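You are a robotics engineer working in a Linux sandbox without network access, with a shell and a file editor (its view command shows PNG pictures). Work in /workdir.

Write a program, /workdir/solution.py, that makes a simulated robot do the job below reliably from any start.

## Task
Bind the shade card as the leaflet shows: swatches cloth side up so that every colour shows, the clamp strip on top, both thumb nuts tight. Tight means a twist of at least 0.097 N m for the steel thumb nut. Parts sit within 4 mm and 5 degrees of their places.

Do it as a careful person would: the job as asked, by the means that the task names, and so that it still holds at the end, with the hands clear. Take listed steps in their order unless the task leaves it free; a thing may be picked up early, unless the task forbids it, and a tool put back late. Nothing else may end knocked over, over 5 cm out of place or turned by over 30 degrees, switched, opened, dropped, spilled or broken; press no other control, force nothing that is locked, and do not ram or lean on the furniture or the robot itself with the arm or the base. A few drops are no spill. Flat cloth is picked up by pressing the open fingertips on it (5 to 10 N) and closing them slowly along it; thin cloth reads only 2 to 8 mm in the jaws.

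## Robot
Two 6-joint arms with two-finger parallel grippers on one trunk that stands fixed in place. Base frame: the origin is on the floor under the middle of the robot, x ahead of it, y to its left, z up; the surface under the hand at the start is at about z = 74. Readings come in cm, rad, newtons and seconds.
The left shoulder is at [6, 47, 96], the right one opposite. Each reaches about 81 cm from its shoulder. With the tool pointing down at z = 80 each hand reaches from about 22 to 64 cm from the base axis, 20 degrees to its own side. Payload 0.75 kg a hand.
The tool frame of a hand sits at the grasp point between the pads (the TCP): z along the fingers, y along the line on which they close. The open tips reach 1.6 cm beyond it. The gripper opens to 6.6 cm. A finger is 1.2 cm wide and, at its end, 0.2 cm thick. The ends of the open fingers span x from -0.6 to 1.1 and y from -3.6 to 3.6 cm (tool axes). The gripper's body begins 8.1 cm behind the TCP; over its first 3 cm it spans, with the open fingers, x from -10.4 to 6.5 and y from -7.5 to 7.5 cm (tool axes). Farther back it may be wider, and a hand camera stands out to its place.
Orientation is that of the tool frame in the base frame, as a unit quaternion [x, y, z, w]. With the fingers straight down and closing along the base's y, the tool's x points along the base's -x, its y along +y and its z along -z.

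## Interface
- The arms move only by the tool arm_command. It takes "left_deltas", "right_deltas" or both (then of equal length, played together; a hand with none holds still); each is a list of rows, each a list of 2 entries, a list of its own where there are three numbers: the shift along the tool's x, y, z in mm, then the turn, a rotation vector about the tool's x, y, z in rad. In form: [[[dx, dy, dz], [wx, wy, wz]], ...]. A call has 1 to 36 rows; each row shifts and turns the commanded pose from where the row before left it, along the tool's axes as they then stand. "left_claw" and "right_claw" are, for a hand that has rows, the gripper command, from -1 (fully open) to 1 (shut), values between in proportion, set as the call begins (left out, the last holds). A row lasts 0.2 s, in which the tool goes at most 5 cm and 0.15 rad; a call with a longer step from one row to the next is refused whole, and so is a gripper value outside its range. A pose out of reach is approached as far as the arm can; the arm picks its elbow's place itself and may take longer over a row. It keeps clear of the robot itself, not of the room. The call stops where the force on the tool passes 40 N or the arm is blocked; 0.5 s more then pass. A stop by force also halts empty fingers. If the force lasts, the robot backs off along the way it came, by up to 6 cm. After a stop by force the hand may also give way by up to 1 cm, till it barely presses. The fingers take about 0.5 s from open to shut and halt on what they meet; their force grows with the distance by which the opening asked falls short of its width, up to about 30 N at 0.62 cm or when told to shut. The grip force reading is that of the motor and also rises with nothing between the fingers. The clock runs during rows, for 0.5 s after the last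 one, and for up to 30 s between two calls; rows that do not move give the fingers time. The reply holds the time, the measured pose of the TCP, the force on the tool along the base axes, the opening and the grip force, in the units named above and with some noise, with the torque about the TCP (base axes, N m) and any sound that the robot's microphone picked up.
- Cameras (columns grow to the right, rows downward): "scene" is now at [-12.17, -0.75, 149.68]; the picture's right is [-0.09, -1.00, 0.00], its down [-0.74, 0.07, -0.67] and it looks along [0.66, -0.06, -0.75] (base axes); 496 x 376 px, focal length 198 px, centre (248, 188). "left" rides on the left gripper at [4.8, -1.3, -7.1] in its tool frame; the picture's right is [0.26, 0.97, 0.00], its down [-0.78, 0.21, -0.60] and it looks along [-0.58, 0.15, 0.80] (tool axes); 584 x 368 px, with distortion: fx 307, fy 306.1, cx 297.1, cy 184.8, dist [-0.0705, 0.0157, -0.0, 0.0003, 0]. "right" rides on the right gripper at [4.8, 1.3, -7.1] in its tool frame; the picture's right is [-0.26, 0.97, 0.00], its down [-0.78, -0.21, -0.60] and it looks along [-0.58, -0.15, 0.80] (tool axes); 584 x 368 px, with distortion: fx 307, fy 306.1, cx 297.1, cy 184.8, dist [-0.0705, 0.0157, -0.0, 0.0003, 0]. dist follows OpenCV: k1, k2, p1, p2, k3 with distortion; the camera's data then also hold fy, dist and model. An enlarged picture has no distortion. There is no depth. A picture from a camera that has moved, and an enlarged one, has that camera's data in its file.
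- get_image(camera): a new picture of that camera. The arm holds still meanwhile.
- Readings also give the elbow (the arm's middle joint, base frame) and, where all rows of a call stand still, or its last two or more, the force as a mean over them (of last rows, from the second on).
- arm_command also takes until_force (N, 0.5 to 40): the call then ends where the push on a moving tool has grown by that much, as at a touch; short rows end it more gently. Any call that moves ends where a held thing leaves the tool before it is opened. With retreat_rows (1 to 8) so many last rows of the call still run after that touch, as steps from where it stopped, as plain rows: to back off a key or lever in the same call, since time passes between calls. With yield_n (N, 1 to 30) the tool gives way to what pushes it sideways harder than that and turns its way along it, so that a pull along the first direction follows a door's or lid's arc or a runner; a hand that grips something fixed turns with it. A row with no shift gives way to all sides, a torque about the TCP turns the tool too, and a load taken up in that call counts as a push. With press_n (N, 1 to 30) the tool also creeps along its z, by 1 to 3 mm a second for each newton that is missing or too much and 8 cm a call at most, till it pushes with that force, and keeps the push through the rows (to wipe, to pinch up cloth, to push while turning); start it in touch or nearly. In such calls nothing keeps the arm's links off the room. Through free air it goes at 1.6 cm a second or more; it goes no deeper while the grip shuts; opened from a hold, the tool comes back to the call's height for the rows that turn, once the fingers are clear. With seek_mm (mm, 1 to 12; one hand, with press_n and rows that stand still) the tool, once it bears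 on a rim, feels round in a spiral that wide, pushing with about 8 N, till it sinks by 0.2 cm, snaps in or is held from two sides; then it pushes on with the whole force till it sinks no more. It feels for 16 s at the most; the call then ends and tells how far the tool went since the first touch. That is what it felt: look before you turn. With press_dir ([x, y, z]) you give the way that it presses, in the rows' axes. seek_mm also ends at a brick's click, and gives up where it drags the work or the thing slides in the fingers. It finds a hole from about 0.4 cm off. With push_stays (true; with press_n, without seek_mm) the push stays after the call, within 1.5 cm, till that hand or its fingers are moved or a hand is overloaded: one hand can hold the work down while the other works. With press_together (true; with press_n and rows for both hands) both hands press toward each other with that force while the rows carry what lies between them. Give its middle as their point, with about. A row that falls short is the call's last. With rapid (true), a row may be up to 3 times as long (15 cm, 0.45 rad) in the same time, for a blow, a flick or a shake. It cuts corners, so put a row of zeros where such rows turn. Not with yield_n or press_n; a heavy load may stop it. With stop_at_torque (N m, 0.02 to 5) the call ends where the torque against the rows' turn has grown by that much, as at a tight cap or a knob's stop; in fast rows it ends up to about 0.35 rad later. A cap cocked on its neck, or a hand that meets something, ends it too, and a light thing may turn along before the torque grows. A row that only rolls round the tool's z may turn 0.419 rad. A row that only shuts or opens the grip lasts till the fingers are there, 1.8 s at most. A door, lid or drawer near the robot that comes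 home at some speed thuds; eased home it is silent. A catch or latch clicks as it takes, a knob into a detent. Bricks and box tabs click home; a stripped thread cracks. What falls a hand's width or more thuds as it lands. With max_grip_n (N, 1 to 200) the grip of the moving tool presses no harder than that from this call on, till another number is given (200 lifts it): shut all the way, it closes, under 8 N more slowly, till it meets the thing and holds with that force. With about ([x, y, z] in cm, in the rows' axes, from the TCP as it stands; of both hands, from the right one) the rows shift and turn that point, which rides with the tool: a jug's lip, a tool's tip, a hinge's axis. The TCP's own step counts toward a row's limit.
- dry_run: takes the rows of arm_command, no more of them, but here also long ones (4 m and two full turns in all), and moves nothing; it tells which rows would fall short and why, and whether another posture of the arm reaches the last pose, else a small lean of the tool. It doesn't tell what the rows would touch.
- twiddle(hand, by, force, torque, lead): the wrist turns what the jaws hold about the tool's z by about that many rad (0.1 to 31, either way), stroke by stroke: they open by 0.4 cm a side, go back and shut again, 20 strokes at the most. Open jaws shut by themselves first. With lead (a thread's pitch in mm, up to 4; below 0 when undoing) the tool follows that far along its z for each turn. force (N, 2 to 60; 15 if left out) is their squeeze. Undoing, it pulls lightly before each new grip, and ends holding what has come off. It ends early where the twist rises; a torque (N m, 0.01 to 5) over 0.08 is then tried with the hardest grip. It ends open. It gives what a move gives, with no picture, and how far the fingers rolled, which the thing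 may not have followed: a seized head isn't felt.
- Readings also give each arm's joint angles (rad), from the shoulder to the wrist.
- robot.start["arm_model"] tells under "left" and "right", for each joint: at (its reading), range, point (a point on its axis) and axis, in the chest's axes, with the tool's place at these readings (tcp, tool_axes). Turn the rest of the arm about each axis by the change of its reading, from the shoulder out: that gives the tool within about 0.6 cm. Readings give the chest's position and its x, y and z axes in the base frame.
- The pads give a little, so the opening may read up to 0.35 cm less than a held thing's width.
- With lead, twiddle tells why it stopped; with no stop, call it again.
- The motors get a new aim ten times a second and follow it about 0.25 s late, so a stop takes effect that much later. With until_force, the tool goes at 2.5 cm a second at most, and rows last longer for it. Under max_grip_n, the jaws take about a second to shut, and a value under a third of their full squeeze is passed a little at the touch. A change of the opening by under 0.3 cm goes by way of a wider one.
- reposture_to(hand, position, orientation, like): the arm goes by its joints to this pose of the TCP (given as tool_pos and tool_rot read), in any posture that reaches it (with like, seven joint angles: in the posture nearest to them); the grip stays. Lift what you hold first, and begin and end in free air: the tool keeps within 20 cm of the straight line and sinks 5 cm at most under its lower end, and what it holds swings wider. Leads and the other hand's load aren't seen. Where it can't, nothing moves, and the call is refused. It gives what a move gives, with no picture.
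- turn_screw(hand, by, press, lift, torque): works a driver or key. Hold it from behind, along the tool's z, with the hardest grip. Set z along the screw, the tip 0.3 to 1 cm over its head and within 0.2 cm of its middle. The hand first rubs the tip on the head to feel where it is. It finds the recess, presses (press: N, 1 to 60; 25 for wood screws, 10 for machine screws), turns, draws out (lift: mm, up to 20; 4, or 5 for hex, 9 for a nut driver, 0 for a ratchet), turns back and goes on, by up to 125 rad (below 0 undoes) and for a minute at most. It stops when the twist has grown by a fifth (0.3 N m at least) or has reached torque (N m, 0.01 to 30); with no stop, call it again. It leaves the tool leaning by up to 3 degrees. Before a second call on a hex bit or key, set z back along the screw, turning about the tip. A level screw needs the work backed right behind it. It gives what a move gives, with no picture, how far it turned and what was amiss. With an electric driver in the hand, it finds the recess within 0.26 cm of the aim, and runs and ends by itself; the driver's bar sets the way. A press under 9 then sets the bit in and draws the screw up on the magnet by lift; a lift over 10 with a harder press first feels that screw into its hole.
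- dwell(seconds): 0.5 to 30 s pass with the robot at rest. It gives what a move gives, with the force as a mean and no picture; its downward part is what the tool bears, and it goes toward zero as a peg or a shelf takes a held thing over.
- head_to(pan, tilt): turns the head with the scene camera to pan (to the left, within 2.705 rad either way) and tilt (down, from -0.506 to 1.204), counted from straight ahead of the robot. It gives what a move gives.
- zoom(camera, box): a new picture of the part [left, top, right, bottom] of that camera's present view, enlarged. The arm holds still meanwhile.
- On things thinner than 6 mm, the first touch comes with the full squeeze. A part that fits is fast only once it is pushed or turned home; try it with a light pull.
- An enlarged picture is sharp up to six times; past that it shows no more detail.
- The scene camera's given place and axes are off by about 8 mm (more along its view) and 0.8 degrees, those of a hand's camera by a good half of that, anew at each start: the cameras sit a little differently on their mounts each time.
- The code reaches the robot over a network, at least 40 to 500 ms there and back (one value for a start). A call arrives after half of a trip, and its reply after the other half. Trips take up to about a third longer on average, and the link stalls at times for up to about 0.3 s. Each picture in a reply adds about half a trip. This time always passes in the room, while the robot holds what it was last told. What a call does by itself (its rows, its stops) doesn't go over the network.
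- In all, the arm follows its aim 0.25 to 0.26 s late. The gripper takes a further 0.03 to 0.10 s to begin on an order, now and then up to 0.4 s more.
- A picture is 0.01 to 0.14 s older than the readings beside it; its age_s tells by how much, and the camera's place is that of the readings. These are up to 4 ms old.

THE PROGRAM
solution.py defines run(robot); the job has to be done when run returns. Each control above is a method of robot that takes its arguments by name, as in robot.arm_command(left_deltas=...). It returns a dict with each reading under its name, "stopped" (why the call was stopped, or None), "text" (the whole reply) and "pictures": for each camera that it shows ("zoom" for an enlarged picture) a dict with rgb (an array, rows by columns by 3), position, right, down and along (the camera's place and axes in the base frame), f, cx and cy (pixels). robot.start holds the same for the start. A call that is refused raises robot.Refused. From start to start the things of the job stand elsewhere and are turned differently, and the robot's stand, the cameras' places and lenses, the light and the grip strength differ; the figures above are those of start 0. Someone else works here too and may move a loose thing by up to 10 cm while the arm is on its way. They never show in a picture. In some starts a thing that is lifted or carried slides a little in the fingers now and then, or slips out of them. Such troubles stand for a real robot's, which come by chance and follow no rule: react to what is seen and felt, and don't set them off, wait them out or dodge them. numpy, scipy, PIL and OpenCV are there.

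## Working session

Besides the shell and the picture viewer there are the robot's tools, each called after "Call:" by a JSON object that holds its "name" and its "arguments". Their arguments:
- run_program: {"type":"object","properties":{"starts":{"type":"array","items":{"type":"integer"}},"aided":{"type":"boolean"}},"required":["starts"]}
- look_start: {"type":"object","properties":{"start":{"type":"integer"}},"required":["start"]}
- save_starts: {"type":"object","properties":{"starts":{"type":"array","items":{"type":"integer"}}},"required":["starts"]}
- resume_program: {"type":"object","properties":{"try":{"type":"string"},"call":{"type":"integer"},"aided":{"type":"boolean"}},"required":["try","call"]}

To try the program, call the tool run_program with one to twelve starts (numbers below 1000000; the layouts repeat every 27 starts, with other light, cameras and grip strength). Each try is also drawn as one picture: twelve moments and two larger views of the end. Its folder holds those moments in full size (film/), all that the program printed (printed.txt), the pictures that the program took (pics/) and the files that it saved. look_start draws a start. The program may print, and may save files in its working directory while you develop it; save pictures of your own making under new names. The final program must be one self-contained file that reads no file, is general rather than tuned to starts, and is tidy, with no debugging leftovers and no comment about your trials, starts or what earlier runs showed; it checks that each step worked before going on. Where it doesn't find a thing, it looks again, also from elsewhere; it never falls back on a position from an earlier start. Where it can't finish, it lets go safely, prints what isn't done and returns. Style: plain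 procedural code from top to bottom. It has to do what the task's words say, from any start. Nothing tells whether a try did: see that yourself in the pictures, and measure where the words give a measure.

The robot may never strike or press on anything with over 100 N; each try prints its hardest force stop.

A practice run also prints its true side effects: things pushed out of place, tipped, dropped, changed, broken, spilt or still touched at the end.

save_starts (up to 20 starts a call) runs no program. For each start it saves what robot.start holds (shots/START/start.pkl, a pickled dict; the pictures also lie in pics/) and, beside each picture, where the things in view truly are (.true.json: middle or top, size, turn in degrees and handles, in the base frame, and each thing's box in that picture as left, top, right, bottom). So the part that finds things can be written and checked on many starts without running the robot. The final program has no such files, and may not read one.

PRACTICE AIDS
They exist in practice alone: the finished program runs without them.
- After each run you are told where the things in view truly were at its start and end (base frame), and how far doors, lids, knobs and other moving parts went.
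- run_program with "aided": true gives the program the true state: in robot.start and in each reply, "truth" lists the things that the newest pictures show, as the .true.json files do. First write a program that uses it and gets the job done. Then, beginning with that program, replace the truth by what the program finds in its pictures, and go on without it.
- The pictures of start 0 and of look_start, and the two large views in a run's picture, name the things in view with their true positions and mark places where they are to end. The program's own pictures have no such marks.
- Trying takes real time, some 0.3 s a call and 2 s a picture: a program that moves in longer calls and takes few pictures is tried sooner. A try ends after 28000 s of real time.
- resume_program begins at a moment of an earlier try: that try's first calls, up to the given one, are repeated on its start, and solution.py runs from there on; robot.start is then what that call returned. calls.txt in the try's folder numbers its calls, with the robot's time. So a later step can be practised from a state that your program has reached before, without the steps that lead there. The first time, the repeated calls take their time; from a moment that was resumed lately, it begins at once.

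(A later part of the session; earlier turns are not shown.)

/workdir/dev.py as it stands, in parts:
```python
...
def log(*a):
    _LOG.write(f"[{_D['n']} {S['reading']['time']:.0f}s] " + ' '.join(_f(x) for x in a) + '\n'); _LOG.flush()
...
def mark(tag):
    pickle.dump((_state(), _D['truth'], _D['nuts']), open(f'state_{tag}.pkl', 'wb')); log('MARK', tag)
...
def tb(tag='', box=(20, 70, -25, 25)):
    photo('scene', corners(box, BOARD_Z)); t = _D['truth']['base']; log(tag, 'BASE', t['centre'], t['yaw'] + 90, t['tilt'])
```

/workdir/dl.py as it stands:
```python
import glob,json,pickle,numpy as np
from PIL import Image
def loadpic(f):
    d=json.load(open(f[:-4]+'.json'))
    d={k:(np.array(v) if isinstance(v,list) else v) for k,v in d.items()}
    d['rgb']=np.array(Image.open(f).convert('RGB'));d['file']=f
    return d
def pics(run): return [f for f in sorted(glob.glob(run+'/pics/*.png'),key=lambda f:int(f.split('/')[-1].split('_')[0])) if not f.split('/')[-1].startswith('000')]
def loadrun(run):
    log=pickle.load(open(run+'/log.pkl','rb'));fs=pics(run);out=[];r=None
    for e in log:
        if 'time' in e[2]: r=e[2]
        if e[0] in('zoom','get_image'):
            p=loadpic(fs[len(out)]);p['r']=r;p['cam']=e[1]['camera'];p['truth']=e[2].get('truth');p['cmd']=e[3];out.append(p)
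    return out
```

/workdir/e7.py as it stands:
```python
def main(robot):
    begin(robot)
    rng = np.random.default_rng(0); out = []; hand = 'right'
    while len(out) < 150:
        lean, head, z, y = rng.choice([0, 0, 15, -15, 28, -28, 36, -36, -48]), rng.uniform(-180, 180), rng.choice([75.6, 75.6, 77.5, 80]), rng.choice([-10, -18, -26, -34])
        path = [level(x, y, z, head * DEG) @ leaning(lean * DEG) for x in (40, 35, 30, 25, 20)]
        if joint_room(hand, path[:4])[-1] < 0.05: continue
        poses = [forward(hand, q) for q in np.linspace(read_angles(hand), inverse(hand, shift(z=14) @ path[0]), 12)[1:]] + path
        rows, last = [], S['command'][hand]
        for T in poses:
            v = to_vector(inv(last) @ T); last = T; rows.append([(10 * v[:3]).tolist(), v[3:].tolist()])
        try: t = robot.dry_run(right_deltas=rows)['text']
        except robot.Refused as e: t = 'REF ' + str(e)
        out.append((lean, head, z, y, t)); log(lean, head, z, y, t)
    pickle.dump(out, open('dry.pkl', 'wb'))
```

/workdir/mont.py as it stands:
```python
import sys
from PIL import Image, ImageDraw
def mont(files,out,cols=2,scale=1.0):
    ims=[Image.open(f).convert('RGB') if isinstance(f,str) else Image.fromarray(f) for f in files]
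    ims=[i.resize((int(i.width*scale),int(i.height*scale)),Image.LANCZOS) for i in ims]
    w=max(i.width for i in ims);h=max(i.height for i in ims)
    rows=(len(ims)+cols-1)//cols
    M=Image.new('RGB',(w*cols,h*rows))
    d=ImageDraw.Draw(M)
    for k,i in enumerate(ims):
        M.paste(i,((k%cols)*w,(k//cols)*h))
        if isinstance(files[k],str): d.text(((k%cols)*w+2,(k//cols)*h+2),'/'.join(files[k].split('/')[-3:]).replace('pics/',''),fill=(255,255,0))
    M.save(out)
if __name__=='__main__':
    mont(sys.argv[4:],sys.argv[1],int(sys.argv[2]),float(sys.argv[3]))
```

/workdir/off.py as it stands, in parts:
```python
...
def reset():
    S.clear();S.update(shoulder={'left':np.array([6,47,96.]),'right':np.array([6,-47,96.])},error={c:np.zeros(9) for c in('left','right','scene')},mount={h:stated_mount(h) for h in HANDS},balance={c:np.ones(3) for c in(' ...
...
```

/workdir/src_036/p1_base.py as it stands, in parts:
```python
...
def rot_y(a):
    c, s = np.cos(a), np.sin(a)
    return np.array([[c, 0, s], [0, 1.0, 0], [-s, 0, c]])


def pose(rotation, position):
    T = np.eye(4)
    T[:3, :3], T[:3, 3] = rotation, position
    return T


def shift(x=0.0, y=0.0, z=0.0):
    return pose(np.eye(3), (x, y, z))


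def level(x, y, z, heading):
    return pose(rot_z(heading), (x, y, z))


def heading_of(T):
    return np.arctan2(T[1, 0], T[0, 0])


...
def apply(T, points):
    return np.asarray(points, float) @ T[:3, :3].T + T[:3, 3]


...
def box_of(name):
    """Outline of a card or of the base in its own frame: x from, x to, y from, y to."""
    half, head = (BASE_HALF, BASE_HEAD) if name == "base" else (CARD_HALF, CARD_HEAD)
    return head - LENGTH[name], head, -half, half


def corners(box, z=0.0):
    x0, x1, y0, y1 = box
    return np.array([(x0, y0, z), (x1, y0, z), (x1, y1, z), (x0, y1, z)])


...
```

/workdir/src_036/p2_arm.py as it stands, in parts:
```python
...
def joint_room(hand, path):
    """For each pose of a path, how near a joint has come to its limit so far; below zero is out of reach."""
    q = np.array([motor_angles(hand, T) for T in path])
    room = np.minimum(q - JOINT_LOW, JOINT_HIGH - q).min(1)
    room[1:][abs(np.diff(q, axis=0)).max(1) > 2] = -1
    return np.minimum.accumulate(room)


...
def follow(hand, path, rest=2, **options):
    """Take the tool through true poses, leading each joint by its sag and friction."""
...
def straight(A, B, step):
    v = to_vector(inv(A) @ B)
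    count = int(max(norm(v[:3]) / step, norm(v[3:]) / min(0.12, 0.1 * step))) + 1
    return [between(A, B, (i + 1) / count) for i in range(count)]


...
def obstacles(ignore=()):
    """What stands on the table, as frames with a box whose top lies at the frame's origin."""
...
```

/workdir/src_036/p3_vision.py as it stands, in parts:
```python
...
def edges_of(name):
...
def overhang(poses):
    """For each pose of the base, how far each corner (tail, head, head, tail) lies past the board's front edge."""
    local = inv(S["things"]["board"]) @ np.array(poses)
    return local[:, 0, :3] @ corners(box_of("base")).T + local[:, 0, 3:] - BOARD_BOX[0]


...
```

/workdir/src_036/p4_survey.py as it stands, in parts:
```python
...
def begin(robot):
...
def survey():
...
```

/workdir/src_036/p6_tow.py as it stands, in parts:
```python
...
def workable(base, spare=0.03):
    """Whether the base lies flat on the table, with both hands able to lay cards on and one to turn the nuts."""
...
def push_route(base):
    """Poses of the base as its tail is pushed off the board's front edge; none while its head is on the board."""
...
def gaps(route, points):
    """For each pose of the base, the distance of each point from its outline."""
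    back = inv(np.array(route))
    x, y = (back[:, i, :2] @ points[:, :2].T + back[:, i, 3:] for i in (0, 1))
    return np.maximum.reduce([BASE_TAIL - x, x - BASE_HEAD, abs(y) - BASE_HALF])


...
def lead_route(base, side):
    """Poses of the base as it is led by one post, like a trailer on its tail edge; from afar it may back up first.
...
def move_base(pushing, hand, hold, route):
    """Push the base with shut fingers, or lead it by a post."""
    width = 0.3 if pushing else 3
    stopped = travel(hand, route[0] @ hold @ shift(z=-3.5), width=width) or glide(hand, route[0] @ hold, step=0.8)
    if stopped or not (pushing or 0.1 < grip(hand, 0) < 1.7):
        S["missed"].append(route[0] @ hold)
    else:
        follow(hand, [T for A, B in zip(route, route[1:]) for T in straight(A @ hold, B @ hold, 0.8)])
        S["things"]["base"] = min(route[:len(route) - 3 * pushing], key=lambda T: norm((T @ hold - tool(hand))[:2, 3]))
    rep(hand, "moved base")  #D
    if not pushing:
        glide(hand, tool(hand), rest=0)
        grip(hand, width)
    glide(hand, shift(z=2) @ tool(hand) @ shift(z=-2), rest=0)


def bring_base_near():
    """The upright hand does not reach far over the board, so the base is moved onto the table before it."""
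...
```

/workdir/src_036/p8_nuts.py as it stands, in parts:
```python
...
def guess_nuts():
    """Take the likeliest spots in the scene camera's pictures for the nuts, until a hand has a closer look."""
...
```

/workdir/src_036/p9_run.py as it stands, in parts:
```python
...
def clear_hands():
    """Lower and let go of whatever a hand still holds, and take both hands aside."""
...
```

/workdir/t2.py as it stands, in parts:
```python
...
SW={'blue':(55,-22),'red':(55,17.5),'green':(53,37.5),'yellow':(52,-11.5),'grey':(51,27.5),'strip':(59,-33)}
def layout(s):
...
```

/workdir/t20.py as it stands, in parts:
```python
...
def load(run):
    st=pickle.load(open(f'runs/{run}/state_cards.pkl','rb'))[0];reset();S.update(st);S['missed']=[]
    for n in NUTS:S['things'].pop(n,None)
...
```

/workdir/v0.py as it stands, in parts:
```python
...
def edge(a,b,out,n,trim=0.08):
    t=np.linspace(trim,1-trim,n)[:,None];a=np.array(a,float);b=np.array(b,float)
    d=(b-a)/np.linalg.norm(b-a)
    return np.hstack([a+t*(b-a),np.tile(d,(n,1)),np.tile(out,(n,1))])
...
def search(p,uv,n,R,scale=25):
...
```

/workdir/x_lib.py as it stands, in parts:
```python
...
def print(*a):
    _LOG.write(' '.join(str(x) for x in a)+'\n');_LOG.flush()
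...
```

```bash
cd /workdir && cp final_036.py solution.py; ls runs/039_start241/pics runs/038_start241/pics; ls runs/036_start241/pics | grep png | sed -n 20,32p; python mont.py m.png 2 1.0 $(ls runs/039_start241/pics/*.png | tail -2) $(ls runs/038_start241/pics/*.png | tail -2) > /dev/null; sed -n 1,150p src/p6_tow.py
```

```text
runs/038_start241/pics:
073_left.json
073_left.png
074_zoom.json
074_zoom.png

runs/039_start241/pics:
068_left.json
068_left.png
069_zoom.json
069_zoom.png
043_zoom.png
044_zoom.png
047_left.png
059_left.png
075_left.png
077_zoom.png
078_zoom.png
079_zoom.png
082_left.png
095_left.png
099_right.png
101_right.png
108_right.png
# ---------------------------------------------------------------- bringing the base within reach

def card_grasp(name, lean, depth=0.5):
    """The tool's pose in a card's frame: beside its holes, with the fingertips reaching that far below it."""
    return shift(z=0.5 * abs(np.sin(lean)) - THICK[name] - depth) @ leaning(lean) @ shift(-0.3, 0, -TIP)


def laying_room(hand, base, grasp):
    return joint_room(hand, [base @ shift(x, 0, z) @ grasp for x, z in ((-4, 6), (0, 6), (0, 1))])[-1]


def upright_over(hand, point):
    """The upright tool with its fingertips at a point and its roll joint in the middle of its range."""
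    return level(*point, outward(hand, point) + np.pi) @ shift(z=TIP) @ leaning(0)


def nut_hand(base, spare=0.03):
    """The hand that is nearer to the posts, if it stands upright over both; or None."""
    hand = nearest_hand(base[:3, 3])
    over = [upright_over(hand, post_top(base, side)[:3, 3] + (0, 0, 4)) for side in (-1, 1)]
    return hand if joint_room(hand, over)[-1] > spare else None


def workable(base, spare=0.03):
    """Whether the base lies flat on the table, with both hands able to lay cards on and one to turn the nuts."""
    outline, nearest = apply(base, corners(box_of("base"))), PLATFORM_X + 1 + 25 * spare
    if (tilt_of(base) > 2.5 * DEG or base[2, 3] > TABLE_Z + THICK["base"] + 0.6
            or inside(S["things"]["board"], grown(BOARD_BOX, -1), outline).any()
            or base[0, 3] < nearest + 8.3 or outline[:, 0].min() < nearest):
        return False
    room = min(laying_room(hand, base, card_grasp("red", 22 * DEG)) for hand in HANDS)
    return (room > spare or "strip" in S["stack"]) and nut_hand(base, spare) is not None


def swing(T, pivot, angle):
    """Poses of the base as it turns about a point of its middle line."""
    count = int(abs(angle) * 20) + 1
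    return [T @ level(pivot, 0, 0, angle * (i + 1) / count) @ shift(-pivot) for i in range(count)]


def draw_along(T, side, length):
    """Poses of the base as it runs straight, along the line from the middle of its tail edge to one post."""
    way = np.array([-BASE_TAIL, side * HOLE_Y, 0]) / np.hypot(BASE_TAIL, HOLE_Y)
    return [T @ shift(*way * part) for part in np.linspace(0, length, int(np.ceil(abs(length))) + 1)[1:]]


def push_route(base):
    """Poses of the base as its tail is pushed off the board's front edge; none while its head is on the board."""
    over = overhang([base])[0]
    if over[1:3].max() > 0 or over.max() < -0.5:
        return []
    route = swing(base, BASE_HEAD, -np.sign(base[1, 0]) * (abs(heading_of(base)) - 85 * DEG))
    return route[:1 + (overhang(route).max(1) > -0.5).sum()]


def gaps(route, points):
    """For each pose of the base, the distance of each point from its outline."""
    back = inv(np.array(route))
    x, y = (back[:, i, :2] @ points[:, :2].T + back[:, i, 3:] for i in (0, 1))
    return np.maximum.reduce([BASE_TAIL - x, x - BASE_HEAD, abs(y) - BASE_HALF])


def manoeuvres(start, side):
    """Ways to lead the base by one post to a place before the robot: cost, swing, straight run, swing, way back."""
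    drawbar = np.array([-BASE_TAIL, side * HOLE_Y])
    tail, heading = apply(start, (BASE_TAIL, 0, 0))[:2], heading_of(start) + np.arctan2(drawbar[1], drawbar[0])
    for goal in [np.array([x, y]) for x in (28, 29, 30) for y in (-17, -14.5, -12.5, -10.5, -8.5, 7, 9, 11, 13)]:
        post = goal - (side * HOLE_Y * np.sign(goal[1]), 0)
        for first in np.arange(-60, 61, 4) * DEG:
            ahead, aside = (post - tail) @ rot_z(heading + first)[:2, :2]
            for left in np.array([-1, 1]) * np.sqrt(max(drawbar @ drawbar - aside ** 2, 0)):
                length, last = ahead - left, np.arctan2(aside, left)
                cost = 20 * (abs(first) + abs(last)) + abs(length) + abs(abs(goal[1]) - 10.5) + 10 * (goal[1] > 0)
                if left:
                    yield cost + 2 * (goal[1] < -13), first, length, last, (goal[1] + 10.5) * (goal[1] < -13)


def hazards(route, side):
    """What speaks against a route: climbing back onto the board, nearing the robot, stretching the arm."""
    over, places = overhang(route) + 0.5, np.array(route) @ (0, side * HOLE_Y, 0, 1)
    reach = np.min([norm(places[:, :2] - S["shoulder"][hand][:2], axis=1) for hand in HANDS], axis=0)
    front = apply(S["things"]["board"], (BOARD_BOX[0], 0, 0))[0]
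    return (3 * (over.clip(0) * (np.minimum.accumulate(over) < 0)).sum()
            + 2 * ((PLATFORM_X + 2.7 - front - over).clip(0) ** 2).sum() + ((reach - 70.5).clip(0) ** 2).sum())


def lead_route(base, side):
    """Poses of the base as it is led by one post, like a trailer on its tail edge; from afar it may back up first.

    The route keeps off the cards, and off the nuts where it can. Returns its cost and its poses.
    """
    start = level(*base[:2, 3], TABLE_Z + THICK["base"], heading_of(base))
    cards = np.vstack([apply(T, np.vstack([edges_of(name)[::2, :3], corners(box_of(name))]))
                       for name, T in S["things"].items() if name in ORDER] + [np.zeros((0, 3))])
    nuts = np.reshape([T[:3, 3] for name, T in S["things"].items() if name in NUTS], (-1, 3))
    openings = [[start]] + [[start] + draw_along(start, side, -back) for back in (3, 6) if start[0, 3] > 56 + back]
    plans = [(cost + len(begun), begun, *moves) for begun in openings for cost, *moves in manoeuvres(begun[-1], side)]
    best = (np.inf, [])
    for cost, begun, first, length, last, back in sorted(plans, key=lambda plan: plan[0]):
        if cost > best[0]:
            break
        route = begun + swing(begun[-1], BASE_TAIL, first)
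        route += draw_along(route[-1], side, length)
        route += swing(route[-1], BASE_TAIL, last)
        route += draw_along(route[-1], side, back)
        whole = route + push_route(route[-1])
        cost += (len(whole) - len(route) + 12) * (len(whole) > len(route)) + hazards(whole, side)
        if cost < best[0] and workable(whole[-1], 0.08):
            cost += 4 * ((2.5 - gaps(whole, cards).min(1, initial=2.5)) ** 2).sum()
            cost += 15 * (gaps(whole, nuts).min(0) < NUT_R + 2).sum()
            best = min(best, (cost, route), key=lambda plan: plan[0])
    return best


def with_heights(base, route):
    """A level route made to start from the base's true pose and to step down where the base leaves the board."""
    heights = [ground(apply(T, [(2, -4, 0), (2, 4, 0), (-8, 0, 0)])).max() + 0.3 - TABLE_Z for T in route]
    heights = np.convolve(np.pad(heights, (3, 0), "edge"), np.ones(4) / 4, "valid")
    return [between(T @ inv(route[0]) @ base, shift(z=z) @ T, min(i / 10, 1))
            for i, (T, z) in enumerate(zip(route, heights))]


def choose_hold(route, holds, width):
    """The hand and the hold with which the base can be taken farthest along a route, and that stretch of it."""
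    options = []
    for hold in holds:
        for hand in HANDS:
            if joint_room(hand, [route[0] @ hold])[0] > 0:
                count = 3 * (joint_room(hand, [T @ hold for T in route[2:-1:3] + route[-1:]]) > 0.03).sum()
                cost = np.arccos(-hold[2, 2].clip(-1, 1)) + 0.2 * max(len(route) - count, 0)
                cost += 0.6 * (hand != S["base seen by"])
                if count:
                    options.append((cost, hand, route[0] @ hold, hold, route[:count]))
    return choose(options, width, ["base"])


def plan_base_move(base):
    """The next move: whether it is a push, the poses that the base is to sweep in all, and the hold or None."""
    postures = [level(0, 0, 0, heading * DEG) @ leaning(lean * DEG)
                for lean in (-53, -49, -45, -41, -32, -18, 0, 18, 32)
                for heading in range(0, 360, 10 if lean < -40 else 20)]
    ways = sorted(((*lead_route(base, side), side) for side in (-1, 1)), key=lambda way: way[0])
    start = level(*base[:2, 3], BOARD_Z, heading_of(base))
    push = push_route(start)
    if push and (len(ways[0][1]) < 8 or len(push) < 8) and (tilt_of(base) > 2.5 * DEG or len(push) > 3):
        edge = -np.sign(base[1, 0]) * (BASE_HALF + 2)
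        route = [start] + push + swing(push[-1], BASE_HEAD, 0.024 * edge)
        options = [choose_hold(route, [shift(BASE_TAIL + along, edge, 0.35) @ posture @ shift(-0.3, 0, -TIP)
                                       for posture in postures], 0) for along in (2.5, 5.5, 8)]
        return True, route, min(filter(None, options), key=lambda option: max(tightness(option[2], 0, ["base"]), 0.5),
```

View /workdir/m.png

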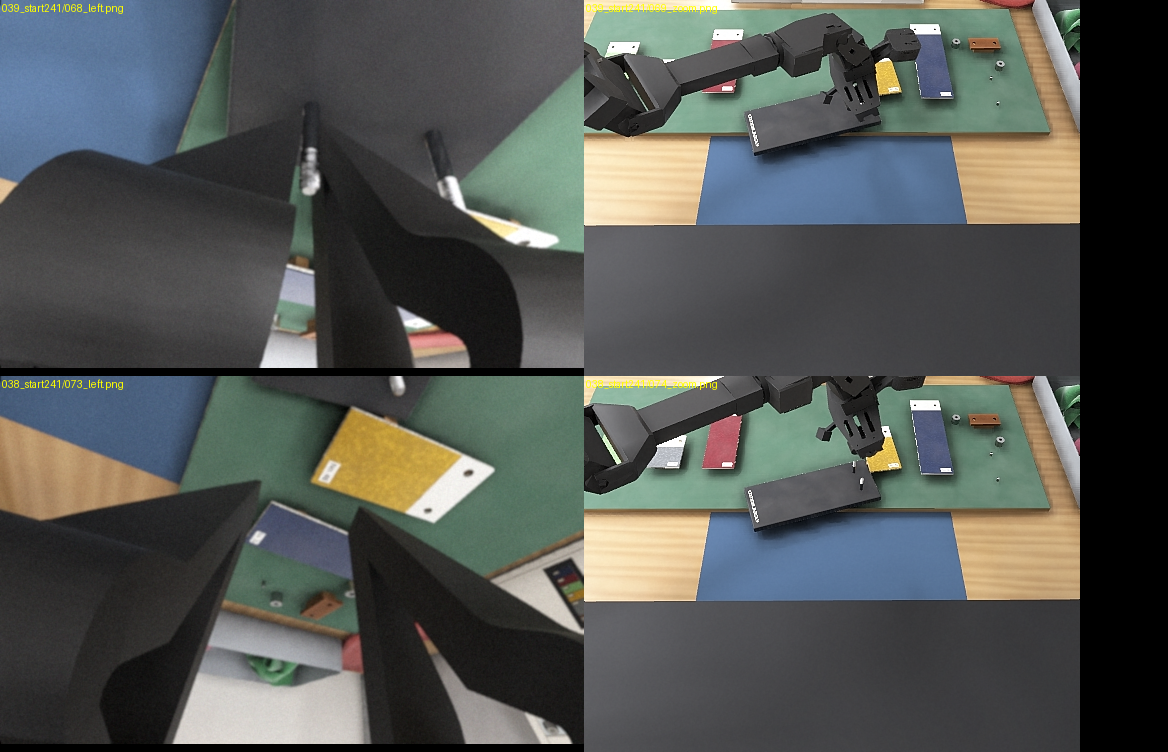

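```bash
cd /workdir && ls *.py | tr '\n' ' '; echo; grep -n -E "^(BASE_|PLATFORM|LENGTH|CARD_|BOARD|REST|HOLE|TABLE)" src/p1_base.py
```

```text
armerr.py armfit.py build.py cols.py ctl.py dev.py dl.py e.py e1.py e2.py e3.py e4.py e5.py e6.py e7.py ed.py ev.py f1.py f2.py f3.py f4.py final_032.py final_036.py fing.py fric.py fric2.py g1.py g2.py h1.py h2.py h3.py h4.py h5.py k1.py k2.py k3.py mont.py names.py off.py p3_bak.py q1.py q2.py sm.py solution.py st.py t1.py t10.py t11.py t12.py t13.py t14.py t15.py t16.py t17.py t18.py t19.py t2.py t20.py t21.py t22.py t23.py t24.py t25.py t26.py t3.py t4.py t5.py t6.py t7.py t8.py t9.py tl.py v0.py vw.py x_lib.py 
20:LENGTH = {"blue": 19.0, "red": 16.2, "green": 13.4, "yellow": 10.6, "grey": 7.8, "strip": 2.8, "base": 22.6}
22:CARD_HALF, CARD_HEAD = 2.9, 1.4
23:BASE_HALF, BASE_HEAD = 4.5, 2.8
24:BASE_TAIL = BASE_HEAD - LENGTH["base"]
25:HOLE_Y = 2.0
29:TABLE_Z = 74.0
30:BOARD_Z = TABLE_Z + 1.2
31:REST_Z, REST_BOX = BOARD_Z + 1.2, (-0.6, 0.6, -2.1, 2.1)
32:BOARD_BOX = (-16.0, 16.0, -44.0, 44.0)
57:PLATFORM_X, PLATFORM_Z = 16.4, 84.0
```

```bash
cd /workdir && cat off.py | head -60; grep -l lead_route *.py; cat t2.py | head -50
```

```text
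import glob,sys
for f in sorted(glob.glob('/workdir/src/p[0-9]*.py')): exec(compile(open(f).read(),f,'exec'))
from dl import loadpic,loadrun,pics
from mont import mont
import pickle,time
np.set_printoptions(precision=2,suppress=True,linewidth=170)
def reset():
    S.clear();S.update(shoulder={'left':np.array([6,47,96.]),'right':np.array([6,-47,96.])},error={c:np.zeros(9) for c in('left','right','scene')},mount={h:stated_mount(h) for h in HANDS},balance={c:np.ones(3) for c in('left','right','scene')},stack=[],landmarks={},sightings=[])
def prep(p):
    S['reading']=p['r'];return prepare(p,p['cam'])
def draw(p,T,E,im=None,col=(255,0,255),z=1):
    if im is None: im=cv2.resize(p['rgb'],None,fx=z,fy=z,interpolation=cv2.INTER_CUBIC)
    for u in (pixels(p,apply(T,E[:,:3]))+.5)*z-.5:
        if abs(u).max()<5000: cv2.circle(im,(int(round(u[0])),int(round(u[1]))),1,col,-1)
    return im
VERB=[0]
def log(*a):
    a=[x*[1,1,1,57.3,57.3,57.3] if getattr(x,"shape",0)==(6,) else x for x in a]
    if VERB[0]: print(*[f'{x:.2f}' if isinstance(x,(float,np.floating)) else (f'{x[:3,3]} h{heading_of(x)/DEG:.0f} t{tilt_of(x)/DEG:.0f}' if getattr(x,'shape',0)==(4,4) else x) for x in a])
def check(*a): log(*a)
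def run_pics(run):
    """pictures of a dev run, each with the state at that time"""
    L=pickle.load(open(run+'/log.pkl','rb'));fs=pics(run);E=[(i+1,e) for i,e in enumerate(L) if e[0] in('zoom','get_image')];out={}
    for f,(i,e) in zip(fs[len(fs)-len(E):],E):
        p=loadpic(f);p.update(cam=e[1]['camera'],S=e[2]['S'],truth=e[2].get('truth'));out[i]=p
    return out
def at(p):
    reset();S.update(tight=set(),rests=[],clutter=np.zeros((120,72),bool));S.update(pickle.loads(p['S']));return prepare(p,p['cam'])
final_032.py
final_036.py
solution.py
t11.py
t3.py
from off import *
import json
def log(*a): pass
SW={'blue':(55,-22),'red':(55,17.5),'green':(53,37.5),'yellow':(52,-11.5),'grey':(51,27.5),'strip':(59,-33)}
def layout(s):
    reset();th={}
    for c in ['scene','left','right']:
        for t in json.load(open(f'shots/{s}/pics/000_{c}.true.json'))['things']: th[(t['name'],tuple(t['centre']))]=t
    S['base seen by']=None;S.update(things={},rests=[],clutter=np.zeros((120,72),bool));S['clutter'][:17,18:56]=1;k=0
    for t in th.values():
        n=t['name'].split()[-1];h=(t.get('yaw',0)+90)*DEG
        if n=='board':
            B=S['things']['board']=level(*t['centre'],h)
            for m in SW:S['things'][m]=B@shift(SW[m][0]-55+LENGTH[m]/2-1.4,SW[m][1]-3,1.2+THICK[m])
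        if n=='base':S['things']['base']=level(*t['centre'][:2],76.2,h)@shift(8.5)@from_vector([0,0,0,t['tilt']*DEG,0,0])
        if n=='nut':S['things'][NUTS[k]]=shift(*t['centre']);k+=1
if __name__=='__main__':
  ims=[]
  for s in (0,2,3,26):
    layout(s);S['missed']=[];S['things']['base'][2,3]=76.4;t0=time.time();im=np.full((260,300,3),255,np.uint8)
    px=lambda P:np.c_[150-P[:,1]*4,300-P[:,0]*4].round().astype(np.int32)
    for T,b in obstacles():cv2.polylines(im,[px(apply(T,corners(b)))],True,(0,0,0),1)
    o=f'{s}:'
    for it in range(8):
        B=S['things']['base']
        if workable(B):break
        pu,sw,op=plan_base_move(B)
        if op is None:o+=' NONE';break
        o+=f' {"PUSH"*int(pu)}{op[1]} c{op[0]:.1f} n{len(op[4])}'
        for T in op[4][::4]+op[4][-1:]:cv2.polylines(im,[px(apply(T,corners(box_of('base'))))],True,[(255,0,0),(0,160,0),(0,0,255)][it%3],1)
        cv2.polylines(im,[px(np.array([T[:3,3] for T in op[4]]))],False,(255,0,255),2)
        B=op[4][-1-4*pu];S['things']['base']=level(*B[:2,3],75.2 if overhang([B]).max()<0 else 76.4,heading_of(B))
    cv2.putText(im,str(s),(5,20),0,.7,(0,0,0));ims.append(im);print(o,B[:2,3],round(heading_of(B)/DEG),f't{time.time()-t0:.1f}')
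  mont(ims,"m.png",4,1.6)
```

```bash
cd /workdir && cat > t27.py <<'EOF'
from t2 import *
import re,os
from multiprocessing import Pool
CASES={ # board x,y,deg ; base middle x,y,deg
'241b':(54.5,5.3,-90,None,(47.42,3.88,-3.5)),
'241':(54.5,5.3,-90,(50.0,4.3,-105)),'236':(51.6,1.0,-92,(45.2,-3.4,-90)),'237':(55,3,-90,(55,3,-90)),'239':(55,3,-90,(36.9,-1.6,19)),
'240':(51.3,5.7,-87,(55.8,5.8,77)),'242':(53.1,6.3,-92,(46.1,4.2,-93)),'245':(55,3,-90,(57.4,0.8,-83)),'247':(51.6,5.7,-91,(40.6,3.5,78)),'235':(54.3,5.7,-90,(37.2,13.3,170))}
def setup(k):
    if isinstance(k,int): layout(k);S['things']['base'][2,3]=76.4
    else:
        c=CASES[k];reset();S['base seen by']=None;S.update(things={},rests=[],clutter=np.zeros((120,72),bool));S['clutter'][:17,18:56]=1
        B=S['things']['board']=level(c[0],c[1],75.2,(c[2]+90)*DEG)
        for m in SW:S['things'][m]=B@shift(SW[m][0]-55+LENGTH[m]/2-1.4,SW[m][1]-3,1.2+THICK[m])
        S['things']['base']=level(*c[3][:2],76.4,(c[3][2]+90)*DEG)@shift(8.5) if c[3] else level(*c[4][:2],76.4,c[4][2]*DEG)
    S['missed']=[]
def cardpts(): return np.vstack([apply(T, np.vstack([edges_of(name)[::2, :3], corners(box_of(name))])) for name, T in S["things"].items() if name in ORDER])
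def one(k):
    setup(k);B=S['things']['base']
    if workable(B): return f'{k} workable',None
    ways=sorted(((*lead_route(B,side),side) for side in(-1,1)),key=lambda w:w[0])
    o=f'{k} {B[:2,3]} h{heading_of(B)/DEG:.0f}:'
    for c,r,side in ways:
        if r:o+=f'  side{side:+d} cost {c:.0f} n{len(r)} gap {gaps(r+push_route(r[-1]),cardpts()).min():.2f} xmin {min(apply(T,corners(box_of("base")))[:,0].min() for T in r):.1f}'
    im=np.full((260,300,3),255,np.uint8);px=lambda P:np.c_[150-P[:,1]*4,300-P[:,0]*4].round().astype(np.int32)
    for T,b in obstacles():cv2.polylines(im,[px(apply(T,corners(b)))],True,(0,0,0),1)
    for T in ways[0][1][::4]:cv2.polylines(im,[px(apply(T,corners(box_of('base'))))],True,(255,0,0),1)
    cv2.putText(im,str(k),(5,20),0,.7,(0,0,0))
    return o,im
if __name__=='__main__':
    ks=list(CASES)+sorted(int(d) for d in os.listdir('shots') if int(d)<27)
    R=Pool(8).map(one,ks)
    for o,_ in R:print(o)
    mont([im for _,im in R if im is not None][:8],'m.png',4,1.1)
EOF
nproc; time python t27.py
```

```text
2
241b [47.42  3.88] h-4:  side-1 cost 79 n39 gap 1.22 xmin 20.0  side+1 cost 257 n32 gap -0.99 xmin 19.7
241 [58.21  2.1 ] h-15:  side+1 cost 39 n38 gap 2.22 xmin 21.3  side-1 cost 41 n39 gap 2.11 xmin 23.6
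236 [53.7 -3.4] h0:  side+1 cost 51 n39 gap 2.40 xmin 21.1  side-1 cost 58 n38 gap 2.07 xmin 21.6
237 [63.5  3. ] h0:  side-1 cost 67 n49 gap 2.55 xmin 21.7  side+1 cost 74 n52 gap 1.44 xmin 19.9
239 [34.13  6.44] h109:  side+1 cost 46 n11 gap 1.47 xmin 24.4  side-1 cost 49 n10 gap 1.47 xmin 24.9
240 [47.52  7.71] h167:  side+1 cost 70 n44 gap 2.38 xmin 22.1  side-1 cost 72 n47 gap 2.18 xmin 19.8
242 [54.59  3.76] h-3:  side-1 cost 124 n40 gap 0.80 xmin 19.4  side+1 cost 398 n40 gap 0.10 xmin 19.7
245 [65.84  1.84] h7:  side+1 cost 79 n50 gap 2.26 xmin 21.1  side-1 cost 164 n48 gap 1.75 xmin 21.6
247 [32.29  5.27] h168:  side-1 cost 58 n34 gap 2.10 xmin 19.1  side+1 cost 67 n37 gap 1.73 xmin 20.0
235 [35.72  4.93] h-100:  side-1 cost 20 n22 gap 2.65 xmin 23.5  side+1 cost 31 n29 gap 2.37 xmin 18.0
0 [63.5  3. ] h0:  side-1 cost 67 n49 gap 2.55 xmin 21.7  side+1 cost 74 n52 gap 1.44 xmin 19.9
1 [63.5  3. ] h0:  side-1 cost 69 n49 gap 3.46 xmin 20.2  side+1 cost 89 n52 gap 1.44 xmin 19.9
2 [65.84  1.84] h7:  side+1 cost 79 n50 gap 2.26 xmin 21.1  side-1 cost 164 n48 gap 1.75 xmin 21.6
3 [64.45  7.25] h34:  side-1 cost 434 n46 gap -0.25 xmin 23.0  side+1 cost 822 n53 gap -1.11 xmin 24.6
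4 [32.29  5.27] h168:  side-1 cost 58 n34 gap 2.10 xmin 19.1  side+1 cost 67 n37 gap 1.73 xmin 20.0
5 [58.67 -1.54] h-16:  side-1 cost 41 n40 gap 2.11 xmin 20.4  side+1 cost 56 n41 gap 2.43 xmin 20.1
6 [30.92 20.87] h100:  side-1 cost 39 n15 gap 3.49 xmin 25.0  side+1 cost 42 n12 gap 2.25 xmin 24.7
7 [35.67  4.69] h163:  side-1 cost 56 n12 gap 1.99 xmin 25.5  side+1 cost 56 n25 gap 1.96 xmin 24.7
8 [48.71  4.24] h177:  side+1 cost 80 n38 gap 2.46 xmin 23.3  side-1 cost 82 n44 gap 2.41 xmin 20.6
9 [46.48 -4.11] h-13:  side-1 cost 222 n36 gap 0.02 xmin 19.4  side+1 cost 286 n31 gap -0.12 xmin 20.3
10 [28.95  0.11] h-174:  side+1 cost 39 n13 gap 4.17 xmin 23.7  side-1 cost 41 n18 gap 3.35 xmin 23.6
11 [54.9   2.95] h-1:  side-1 cost 61 n44 gap 1.58 xmin 19.9  side+1 cost 145 n44 gap 0.82 xmin 19.7
12 [33.61  4.59] h-160:  side+1 cost 49 n26 gap 1.87 xmin 18.9  side-1 cost 52 n27 gap 1.87 xmin 18.8
13 [31.83  3.91] h102:  side+1 cost 25 n16 gap 2.93 xmin 20.3  side-1 cost 34 n9 gap 3.02 xmin 25.0
14 [54.69  2.4 ] h-2:  side-1 cost 58 n43 gap 2.26 xmin 20.0  side+1 cost 72 n43 gap 1.67 xmin 19.5
15 [63.5  3. ] h0:  side-1 cost 82 n49 gap 2.55 xmin 21.7  side+1 cost 89 n52 gap 1.44 xmin 19.9
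16 [60.09  7.66] h-3:  side+1 cost 44 n43 gap 2.89 xmin 20.6  side-1 cost 45 n44 gap 2.13 xmin 23.0
17 [36.25  1.61] h-174:  side+1 cost 51 n19 gap 2.19 xmin 24.9  side-1 cost 52 n28 gap 2.21 xmin 20.6
18 [48.73 -4.48] h-170:  side+1 cost 59 n24 gap 2.50 xmin 27.0  side-1 cost 65 n40 gap 3.73 xmin 21.3
19 [35.72  4.93] h-100:  side-1 cost 20 n22 gap 2.65 xmin 23.5  side+1 cost 31 n29 gap 2.37 xmin 18.0
20 [53.7 -3.4] h0:  side+1 cost 51 n39 gap 2.40 xmin 21.1  side-1 cost 58 n38 gap 2.07 xmin 21.6
21 [63.5  3. ] h0:  side-1 cost 67 n49 gap 2.55 xmin 21.7  side+1 cost 74 n52 gap 1.44 xmin 19.9
22 [63.5  3. ] h0:  side-1 cost 67 n49 gap 2.55 xmin 21.7  side+1 cost 74 n52 gap 1.44 xmin 19.9
23 [34.13  6.44] h109:  side+1 cost 46 n11 gap 1.47 xmin 24.4  side-1 cost 49 n10 gap 1.47 xmin 24.9
24 [47.52  7.71] h167:  side+1 cost 85 n44 gap 2.38 xmin 22.1  side-1 cost 87 n47 gap 2.18 xmin 19.8
25 [58.21  2.1 ] h-15:  side+1 cost 39 n38 gap 2.22 xmin 21.3  side-1 cost 41 n39 gap 2.11 xmin 23.6
26 [54.59  3.76] h-3:  side-1 cost 124 n40 gap 0.80 xmin 19.4  side+1 cost 398 n40 gap 0.10 xmin 19.7
real	0m56.041s
user	1m29.099s
sys	0m1.472s
```

View /workdir/m.png

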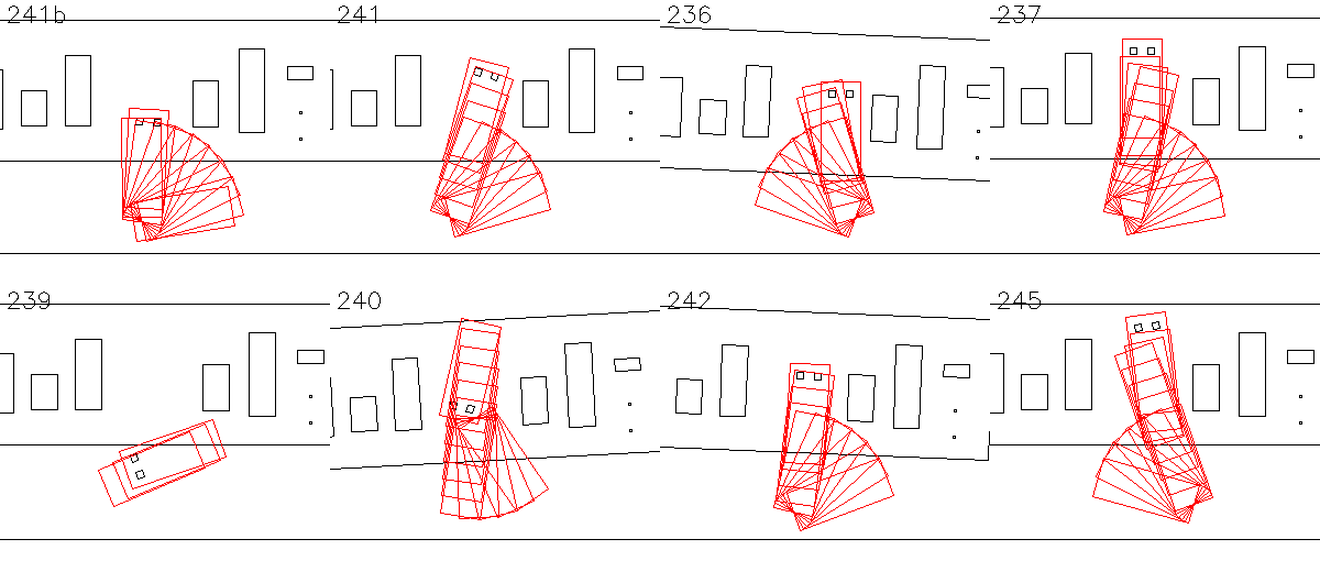

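```bash
cd /workdir && cat > t28.py <<'EOF'
import pickle,glob,re,numpy as np,os
for d in sorted(glob.glob('runs/0[23]*_start*')):
    if not os.path.exists(d+'/log.pkl') or d<'runs/027': continue
    txt=open(d+'/log.txt').read()
    m=re.search(r'\[(\d+) \d+s\] take blue',txt)
    if not m or 'lead' not in txt: continue
    L=pickle.load(open(d+'/log.pkl','rb'));first={};dev={}
    takes={n:int(re.search(r'\[(\d+) \d+s\] take '+n,txt).group(1)) for n in('blue','red','green','yellow','grey') if 'take '+n in txt}
    for i,e in enumerate(L):
        tr=e[2].get('truth') or []
        if isinstance(tr,dict): tr=tr.get('things',[])
        for t in tr:
            n=t['name'].split()[0]
            if n in takes and 'swatch' in t['name'] and i<=takes['blue']+5:
                v=np.r_[t['centre'][:2],t.get('yaw',0)];first.setdefault(n,v);dev[n]=v-first[n]
    print(d[5:],int(d.split('start')[1])%27,{n:v.round(1).tolist() for n,v in dev.items() if abs(v[:2]).max()>.15 or abs(v[2])>1.5} or '',end=' | ')
EOF
python t28.py
```

```text
028_start108 0  | 028_start109 1  | 028_start112 4  | 028_start116 8  | 028_start118 10  | 028_start119 11 {'yellow': [0.0, -0.1, 2.0]} | 028_start123 15  | 028_start124 16  | 028_start126 18 {'yellow': [0.3, 2.3, 0.0]} | 028_start129 21  | 028_start132 24  | 028_start133 25  | 029_start137 2  | 029_start138 3  | 029_start140 5  | 029_start141 6  | 029_start142 7  | 029_start144 9 {'yellow': [0.1, -0.4, 5.0]} | 029_start147 12  | 029_start148 13  | 029_start153 18  | 029_start154 19  | 029_start158 23  | 029_start161 26 {'yellow': [-0.1, -0.4, 5.0]} | 030_start140 5  | 030_start142 7  | 030_start149 14  | 030_start152 17  | 030_start155 20  | 030_start157 22  | 030_start169 7  | 030_start175 13  | 031_start112 4  | 031_start137 2  | 031_start140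 5  | 031_start149 14  | 031_start201 12  | 031_start202 13  | 031_start203 14 {'yellow': [0.1, -1.2, 22.0]} | 031_start204 15  | 031_start205 16  | 031_start206 17  | 034_start217 1  | 034_start219 3  | 034_start221 5  | 034_start223 7  | 034_start229 13  | 034_start231 15  | 034_start232 16 {'yellow': [0.0, -0.1, 2.0]} | 034_start233 17  | 034_start246 3  | 034_start249 6  | 035_start137 2  | 035_start219 3  | 035_start231 15  | 035_start234 18  | 037_start235 19  | 037_start241 25 {'yellow': [-2.6, -2.7, 28.0]} | 037_start243 0  | 037_start244 1  | 
```

```bash
cd /workdir && grep -n -A6 "^def overhang\|^def leaning\|^def from_vector\|^def corners" src/*.py | cut -c1-170; cat build.py; grep -n -B3 -A25 "^def run" src/p9_run.py; grep -n -i "MARK\|STOP_AT\|def mark" dev.py src/*.py | head
```

```text
src/p1_base.py:105:def from_vector(v):
src/p1_base.py-106-    """Pose from a shift and a rotation vector."""
src/p1_base.py-107-    return pose(cv2.Rodrigues(np.array(v[3:], float))[0], v[:3])
src/p1_base.py-108-
src/p1_base.py-109-
src/p1_base.py-110-def to_vector(T):
src/p1_base.py-111-    return np.concatenate([T[:3, 3], Rotation.from_matrix(T[:3, :3]).as_rotvec()])
--
src/p1_base.py:122:def leaning(lean):
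src/p1_base.py-123-    """Tool pose at the origin: fingers down and leaning toward +x, closing along y, camera on the +x side."""
src/p1_base.py-124-    return pose(rot_y(np.pi - lean) @ rot_z(np.pi), (0, 0, 0))
src/p1_base.py-125-
src/p1_base.py-126-
src/p1_base.py-127-def box_of(name):
src/p1_base.py-128-    """Outline of a card or of the base in its own frame: x from, x to, y from, y to."""
--
src/p1_base.py:133:def corners(box, z=0.0):
src/p1_base.py-134-    x0, x1, y0, y1 = box
src/p1_base.py-135-    return np.array([(x0, y0, z), (x1, y0, z), (x1, y1, z), (x0, y1, z)])
src/p1_base.py-136-
src/p1_base.py-137-
src/p1_base.py-138-def square(half):
src/p1_base.py-139-    return -half, half, -half, half
--
src/p3_vision.py:293:def overhang(poses):
src/p3_vision.py-294-    """For each pose of the base, how far each corner (tail, head, head, tail) lies past the board's front edge."""
src/p3_vision.py-295-    local = inv(S["things"]["board"]) @ np.array(poses)
src/p3_vision.py-296-    return local[:, 0, :3] @ corners(box_of("base")).T + local[:, 0, 3:] - BOARD_BOX[0]
src/p3_vision.py-297-
src/p3_vision.py-298-
src/p3_vision.py-299-def resting_poses(T):
import glob,sys,re
s='\n'.join(open(f).read().rstrip('\n')+'\n\n' for f in sorted(glob.glob('/workdir/src/p[0-9]*.py'))).rstrip('\n')+'\n'
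if sys.argv[1:]==['final']: s=''.join(l for l in s.splitlines(True) if not l.rstrip().endswith('#D'))
else: s+=open('/workdir/dev.py').read()+''.join('\n'+open(f).read() for f in sys.argv[1:])
compile(s,'solution.py','exec');open('/workdir/solution.py','w').write(s)
11-        park(hand)
12-
13-
14:def run(robot):
15-    begin(robot)
16-    try:
17-        survey()
18-        guess_nuts()
19-        mark("cal")  #D
20-        for name in ORDER:
21-            bind_card(name)
22-        mark("cards")  #D
23-        for turn in (0, 1, 0):  # the first nut is gone over again once the second has settled the stack
24-            screw_nut(NUTS[turn], POSTS[turn])
25-        print("The shade card is bound and both nuts are tight.")
26-    except Exception as trouble:
27-        log(traceback.format_exc())  #D
28-        left = [name for name in ORDER if name not in S["stack"]]
29-        left += [name for name, side in zip(NUTS, POSTS) if side not in S["tight"]]
30-        print(f"Stopped: {trouble}. Not done: {', '.join(left)}.")
31-    clear_hands()
dev.py:14:def mark(tag):
dev.py:15:    pickle.dump((_state(), _D['truth'], _D['nuts']), open(f'state_{tag}.pkl', 'wb')); log('MARK', tag)
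src/p3_vision.py:29:    """Give a picture its true camera pose, and mark what the fingers hide in it."""
src/p3_vision.py:404:    S["landmarks"].setdefault(name, np.array([T[0, 3], T[1, 3], heading_of(T)]))
src/p3_vision.py:410:    """Fit the joints' offsets, the cameras' errors and the landmarks to all sightings."""
src/p3_vision.py:413:    values = {**S["error"], **S["landmarks"]}
src/p4_survey.py:5:             landmarks={}, sightings=[], things={}, rests=[],
src/p4_survey.py:39:def landmark(name):
src/p4_survey.py:40:    x, y, heading = S["landmarks"][name]
src/p4_survey.py:61:        if "board" in S["landmarks"]:
```

```bash
cd /workdir && grep -n -A4 "^def rot_y" src/p1_base.py; grep -n -A32 "^def bind_card" src/p7_cards.py; cat dev.py | sed -n 1,200p | grep -n -A25 "def run" | head -50; sed -n 299,318p src/p3_vision.py
```

```text
74:def rot_y(a):
75-    c, s = np.cos(a), np.sin(a)
76-    return np.array([[c, 0, s], [0, 1.0, 0], [-s, 0, c]])
77-
78-
235:def bind_card(name):
236-    for _ in range(14):
237-        bring_base_near()
238-        hand, held, ready = take_card(name) or (None, None, False)
239-        if hand:
240-            threaded, held = thread_card(hand, name, held) if ready else (False, held)
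241-            if not threaded and holds_card(opening(hand)):
242-                put_card_down(hand, name, held)
243-            let_go(hand)
244-            if threaded and lies_on_stack(hand, name):
245-                S["stack"].append(name)
246-                del S["things"][name]
247-                return
248-    give_up(f"the {name} card does not go onto the posts")
249-
250-
44:def run(robot):
45-    t = time.time()
46-    try: (globals().get('main') or _run)(robot)
47-    except Exception: log(traceback.format_exc())
48-    finally:
49-        pickle.dump(_D['calls'], open('log.pkl', 'wb')); log('real', time.time() - t, 'cpu', time.process_time())
50-def resume(robot, tag):
51-    import glob
52-    r = robot.start if 'time' in robot.start else robot.dwell(seconds=0.5)
53-    def far(f):
54-        q = pickle.load(open(f, 'rb'))[0]['reading']
55-        return abs(q['time'] - r['time']) * 0.01 + sum(norm(np.subtract(q[k], r[k])) for k in ('left_tool_pos', 'right_tool_pos', 'chest position'))
56-    f = min(sorted(glob.glob(f'/workdir/runs/*/state_{tag}.pkl'))[::-1][:30], key=far); restore(robot, f); S['reading'] = r; log('resumed', f)
57-    return int(f.split('start')[1].split('/')[0].split('_')[0])
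58-def tb(tag='', box=(20, 70, -25, 25)):
59-    photo('scene', corners(box, BOARD_Z)); t = _D['truth']['base']; log(tag, 'BASE', t['centre'], t['yaw'] + 90, t['tilt'])
def resting_poses(T):
    """How the base can rest about where T is: on the board, on the table, or tipped over the board's front edge."""
    flat = level(*T[:2, 3], BOARD_Z + THICK["base"], heading_of(T))
    over, edge = overhang([flat])[0], S["things"]["board"] @ shift(BOARD_BOX[0])
    tip = pose(rot_y(np.arcsin((BOARD_Z - TABLE_Z) / min(over.min(), -BASE_HALF))), (0, 0, 0))
    return ([flat] * int(over.mean() > -1.5) + [shift(z=TABLE_Z - BOARD_Z) @ flat] * int(over.max() < 1.5)
            + [edge @ tip @ inv(edge) @ flat] * int(over.mean() < 1.5 and over.max() > -1))


def chroma(picture):
    """The picture without its brightness: the grey base stands out in it, but its lettering and its shadow do not."""
    log = np.log(picture["soft"] * S["balance"][picture["camera"]] + 25)
    return dict(picture, soft=(200 * (log - log.mean(2, keepdims=True))).astype(np.float32))


def base_outline(picture, T):
    """The edges of the base against the ground: the lower ones on those sides whose wall shows."""
    edges = edges_of("base")
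    eye = apply(inv(T), picture["pose"][:3, 3])
    edges[:, 2] = np.where(((eye - edges[:, :3]) * edges[:, 6:]).sum(1) > 0, 0.1 - THICK["base"], -0.1)
```

```bash
cd /workdir && python - <<'EOF'
f='src/p6_tow.py';s=open(f).read()
s=s.replace('''def choose_hold(route, holds, width):''','''def head_up(route):
    """The route with the base's head raised on the way wherever its tail hangs well over the board's edge.

    The base then turns on its tail and not on that edge, and its head passes above the cards.
    """
    over = overhang(route)
    hanging = (over[:, [1, 2]].max(1) > 4) & (over[:, [0, 3]].max(1) < -5)
    hanging[[0, -1]] = False
    return [T @ pose(rot_y(-6 * DEG * up), (BASE_TAIL, 0, 0)) @ shift(-BASE_TAIL) for T, up in zip(route, hanging)]


def choose_hold(route, holds, width):''')
s=s.replace('''    options = []
    for hold in holds:
        for hand in HANDS:
            if joint_room(hand, [route[0] @ hold])[0] > 0:
                count = 3 * (joint_room(hand, [T @ hold for T in route[2:-1:3] + route[-1:]]) > 0.03).sum()
''','''    options, stations = [], head_up(route)[2:-1:3] + route[-1:]
    for hold in holds:
        for hand in HANDS:
            if joint_room(hand, [route[0] @ hold])[0] > 0:
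                count = 3 * (joint_room(hand, [T @ hold for T in stations]) > 0.03).sum()
''')
s=s.replace('''        follow(hand, [T for A, B in zip(route, route[1:]) for T in straight(A @ hold, B @ hold, 0.8)])
''','''        path = [T @ hold for T in head_up(route)]
        follow(hand, [T for A, B in zip(path, path[1:]) for T in straight(A, B, 0.8)])
''')
open(f,'w').write(s)
open('tow_only.py','w').write('''
def main(robot):
    begin(robot); survey(); guess_nuts(); mark("cal"); bring_base_near(); log("take blue"); clear_hands(); tb('end', (20,70,-45,45))
''')
EOF
python build.py tow_only.py
```

```text
(no output)
```

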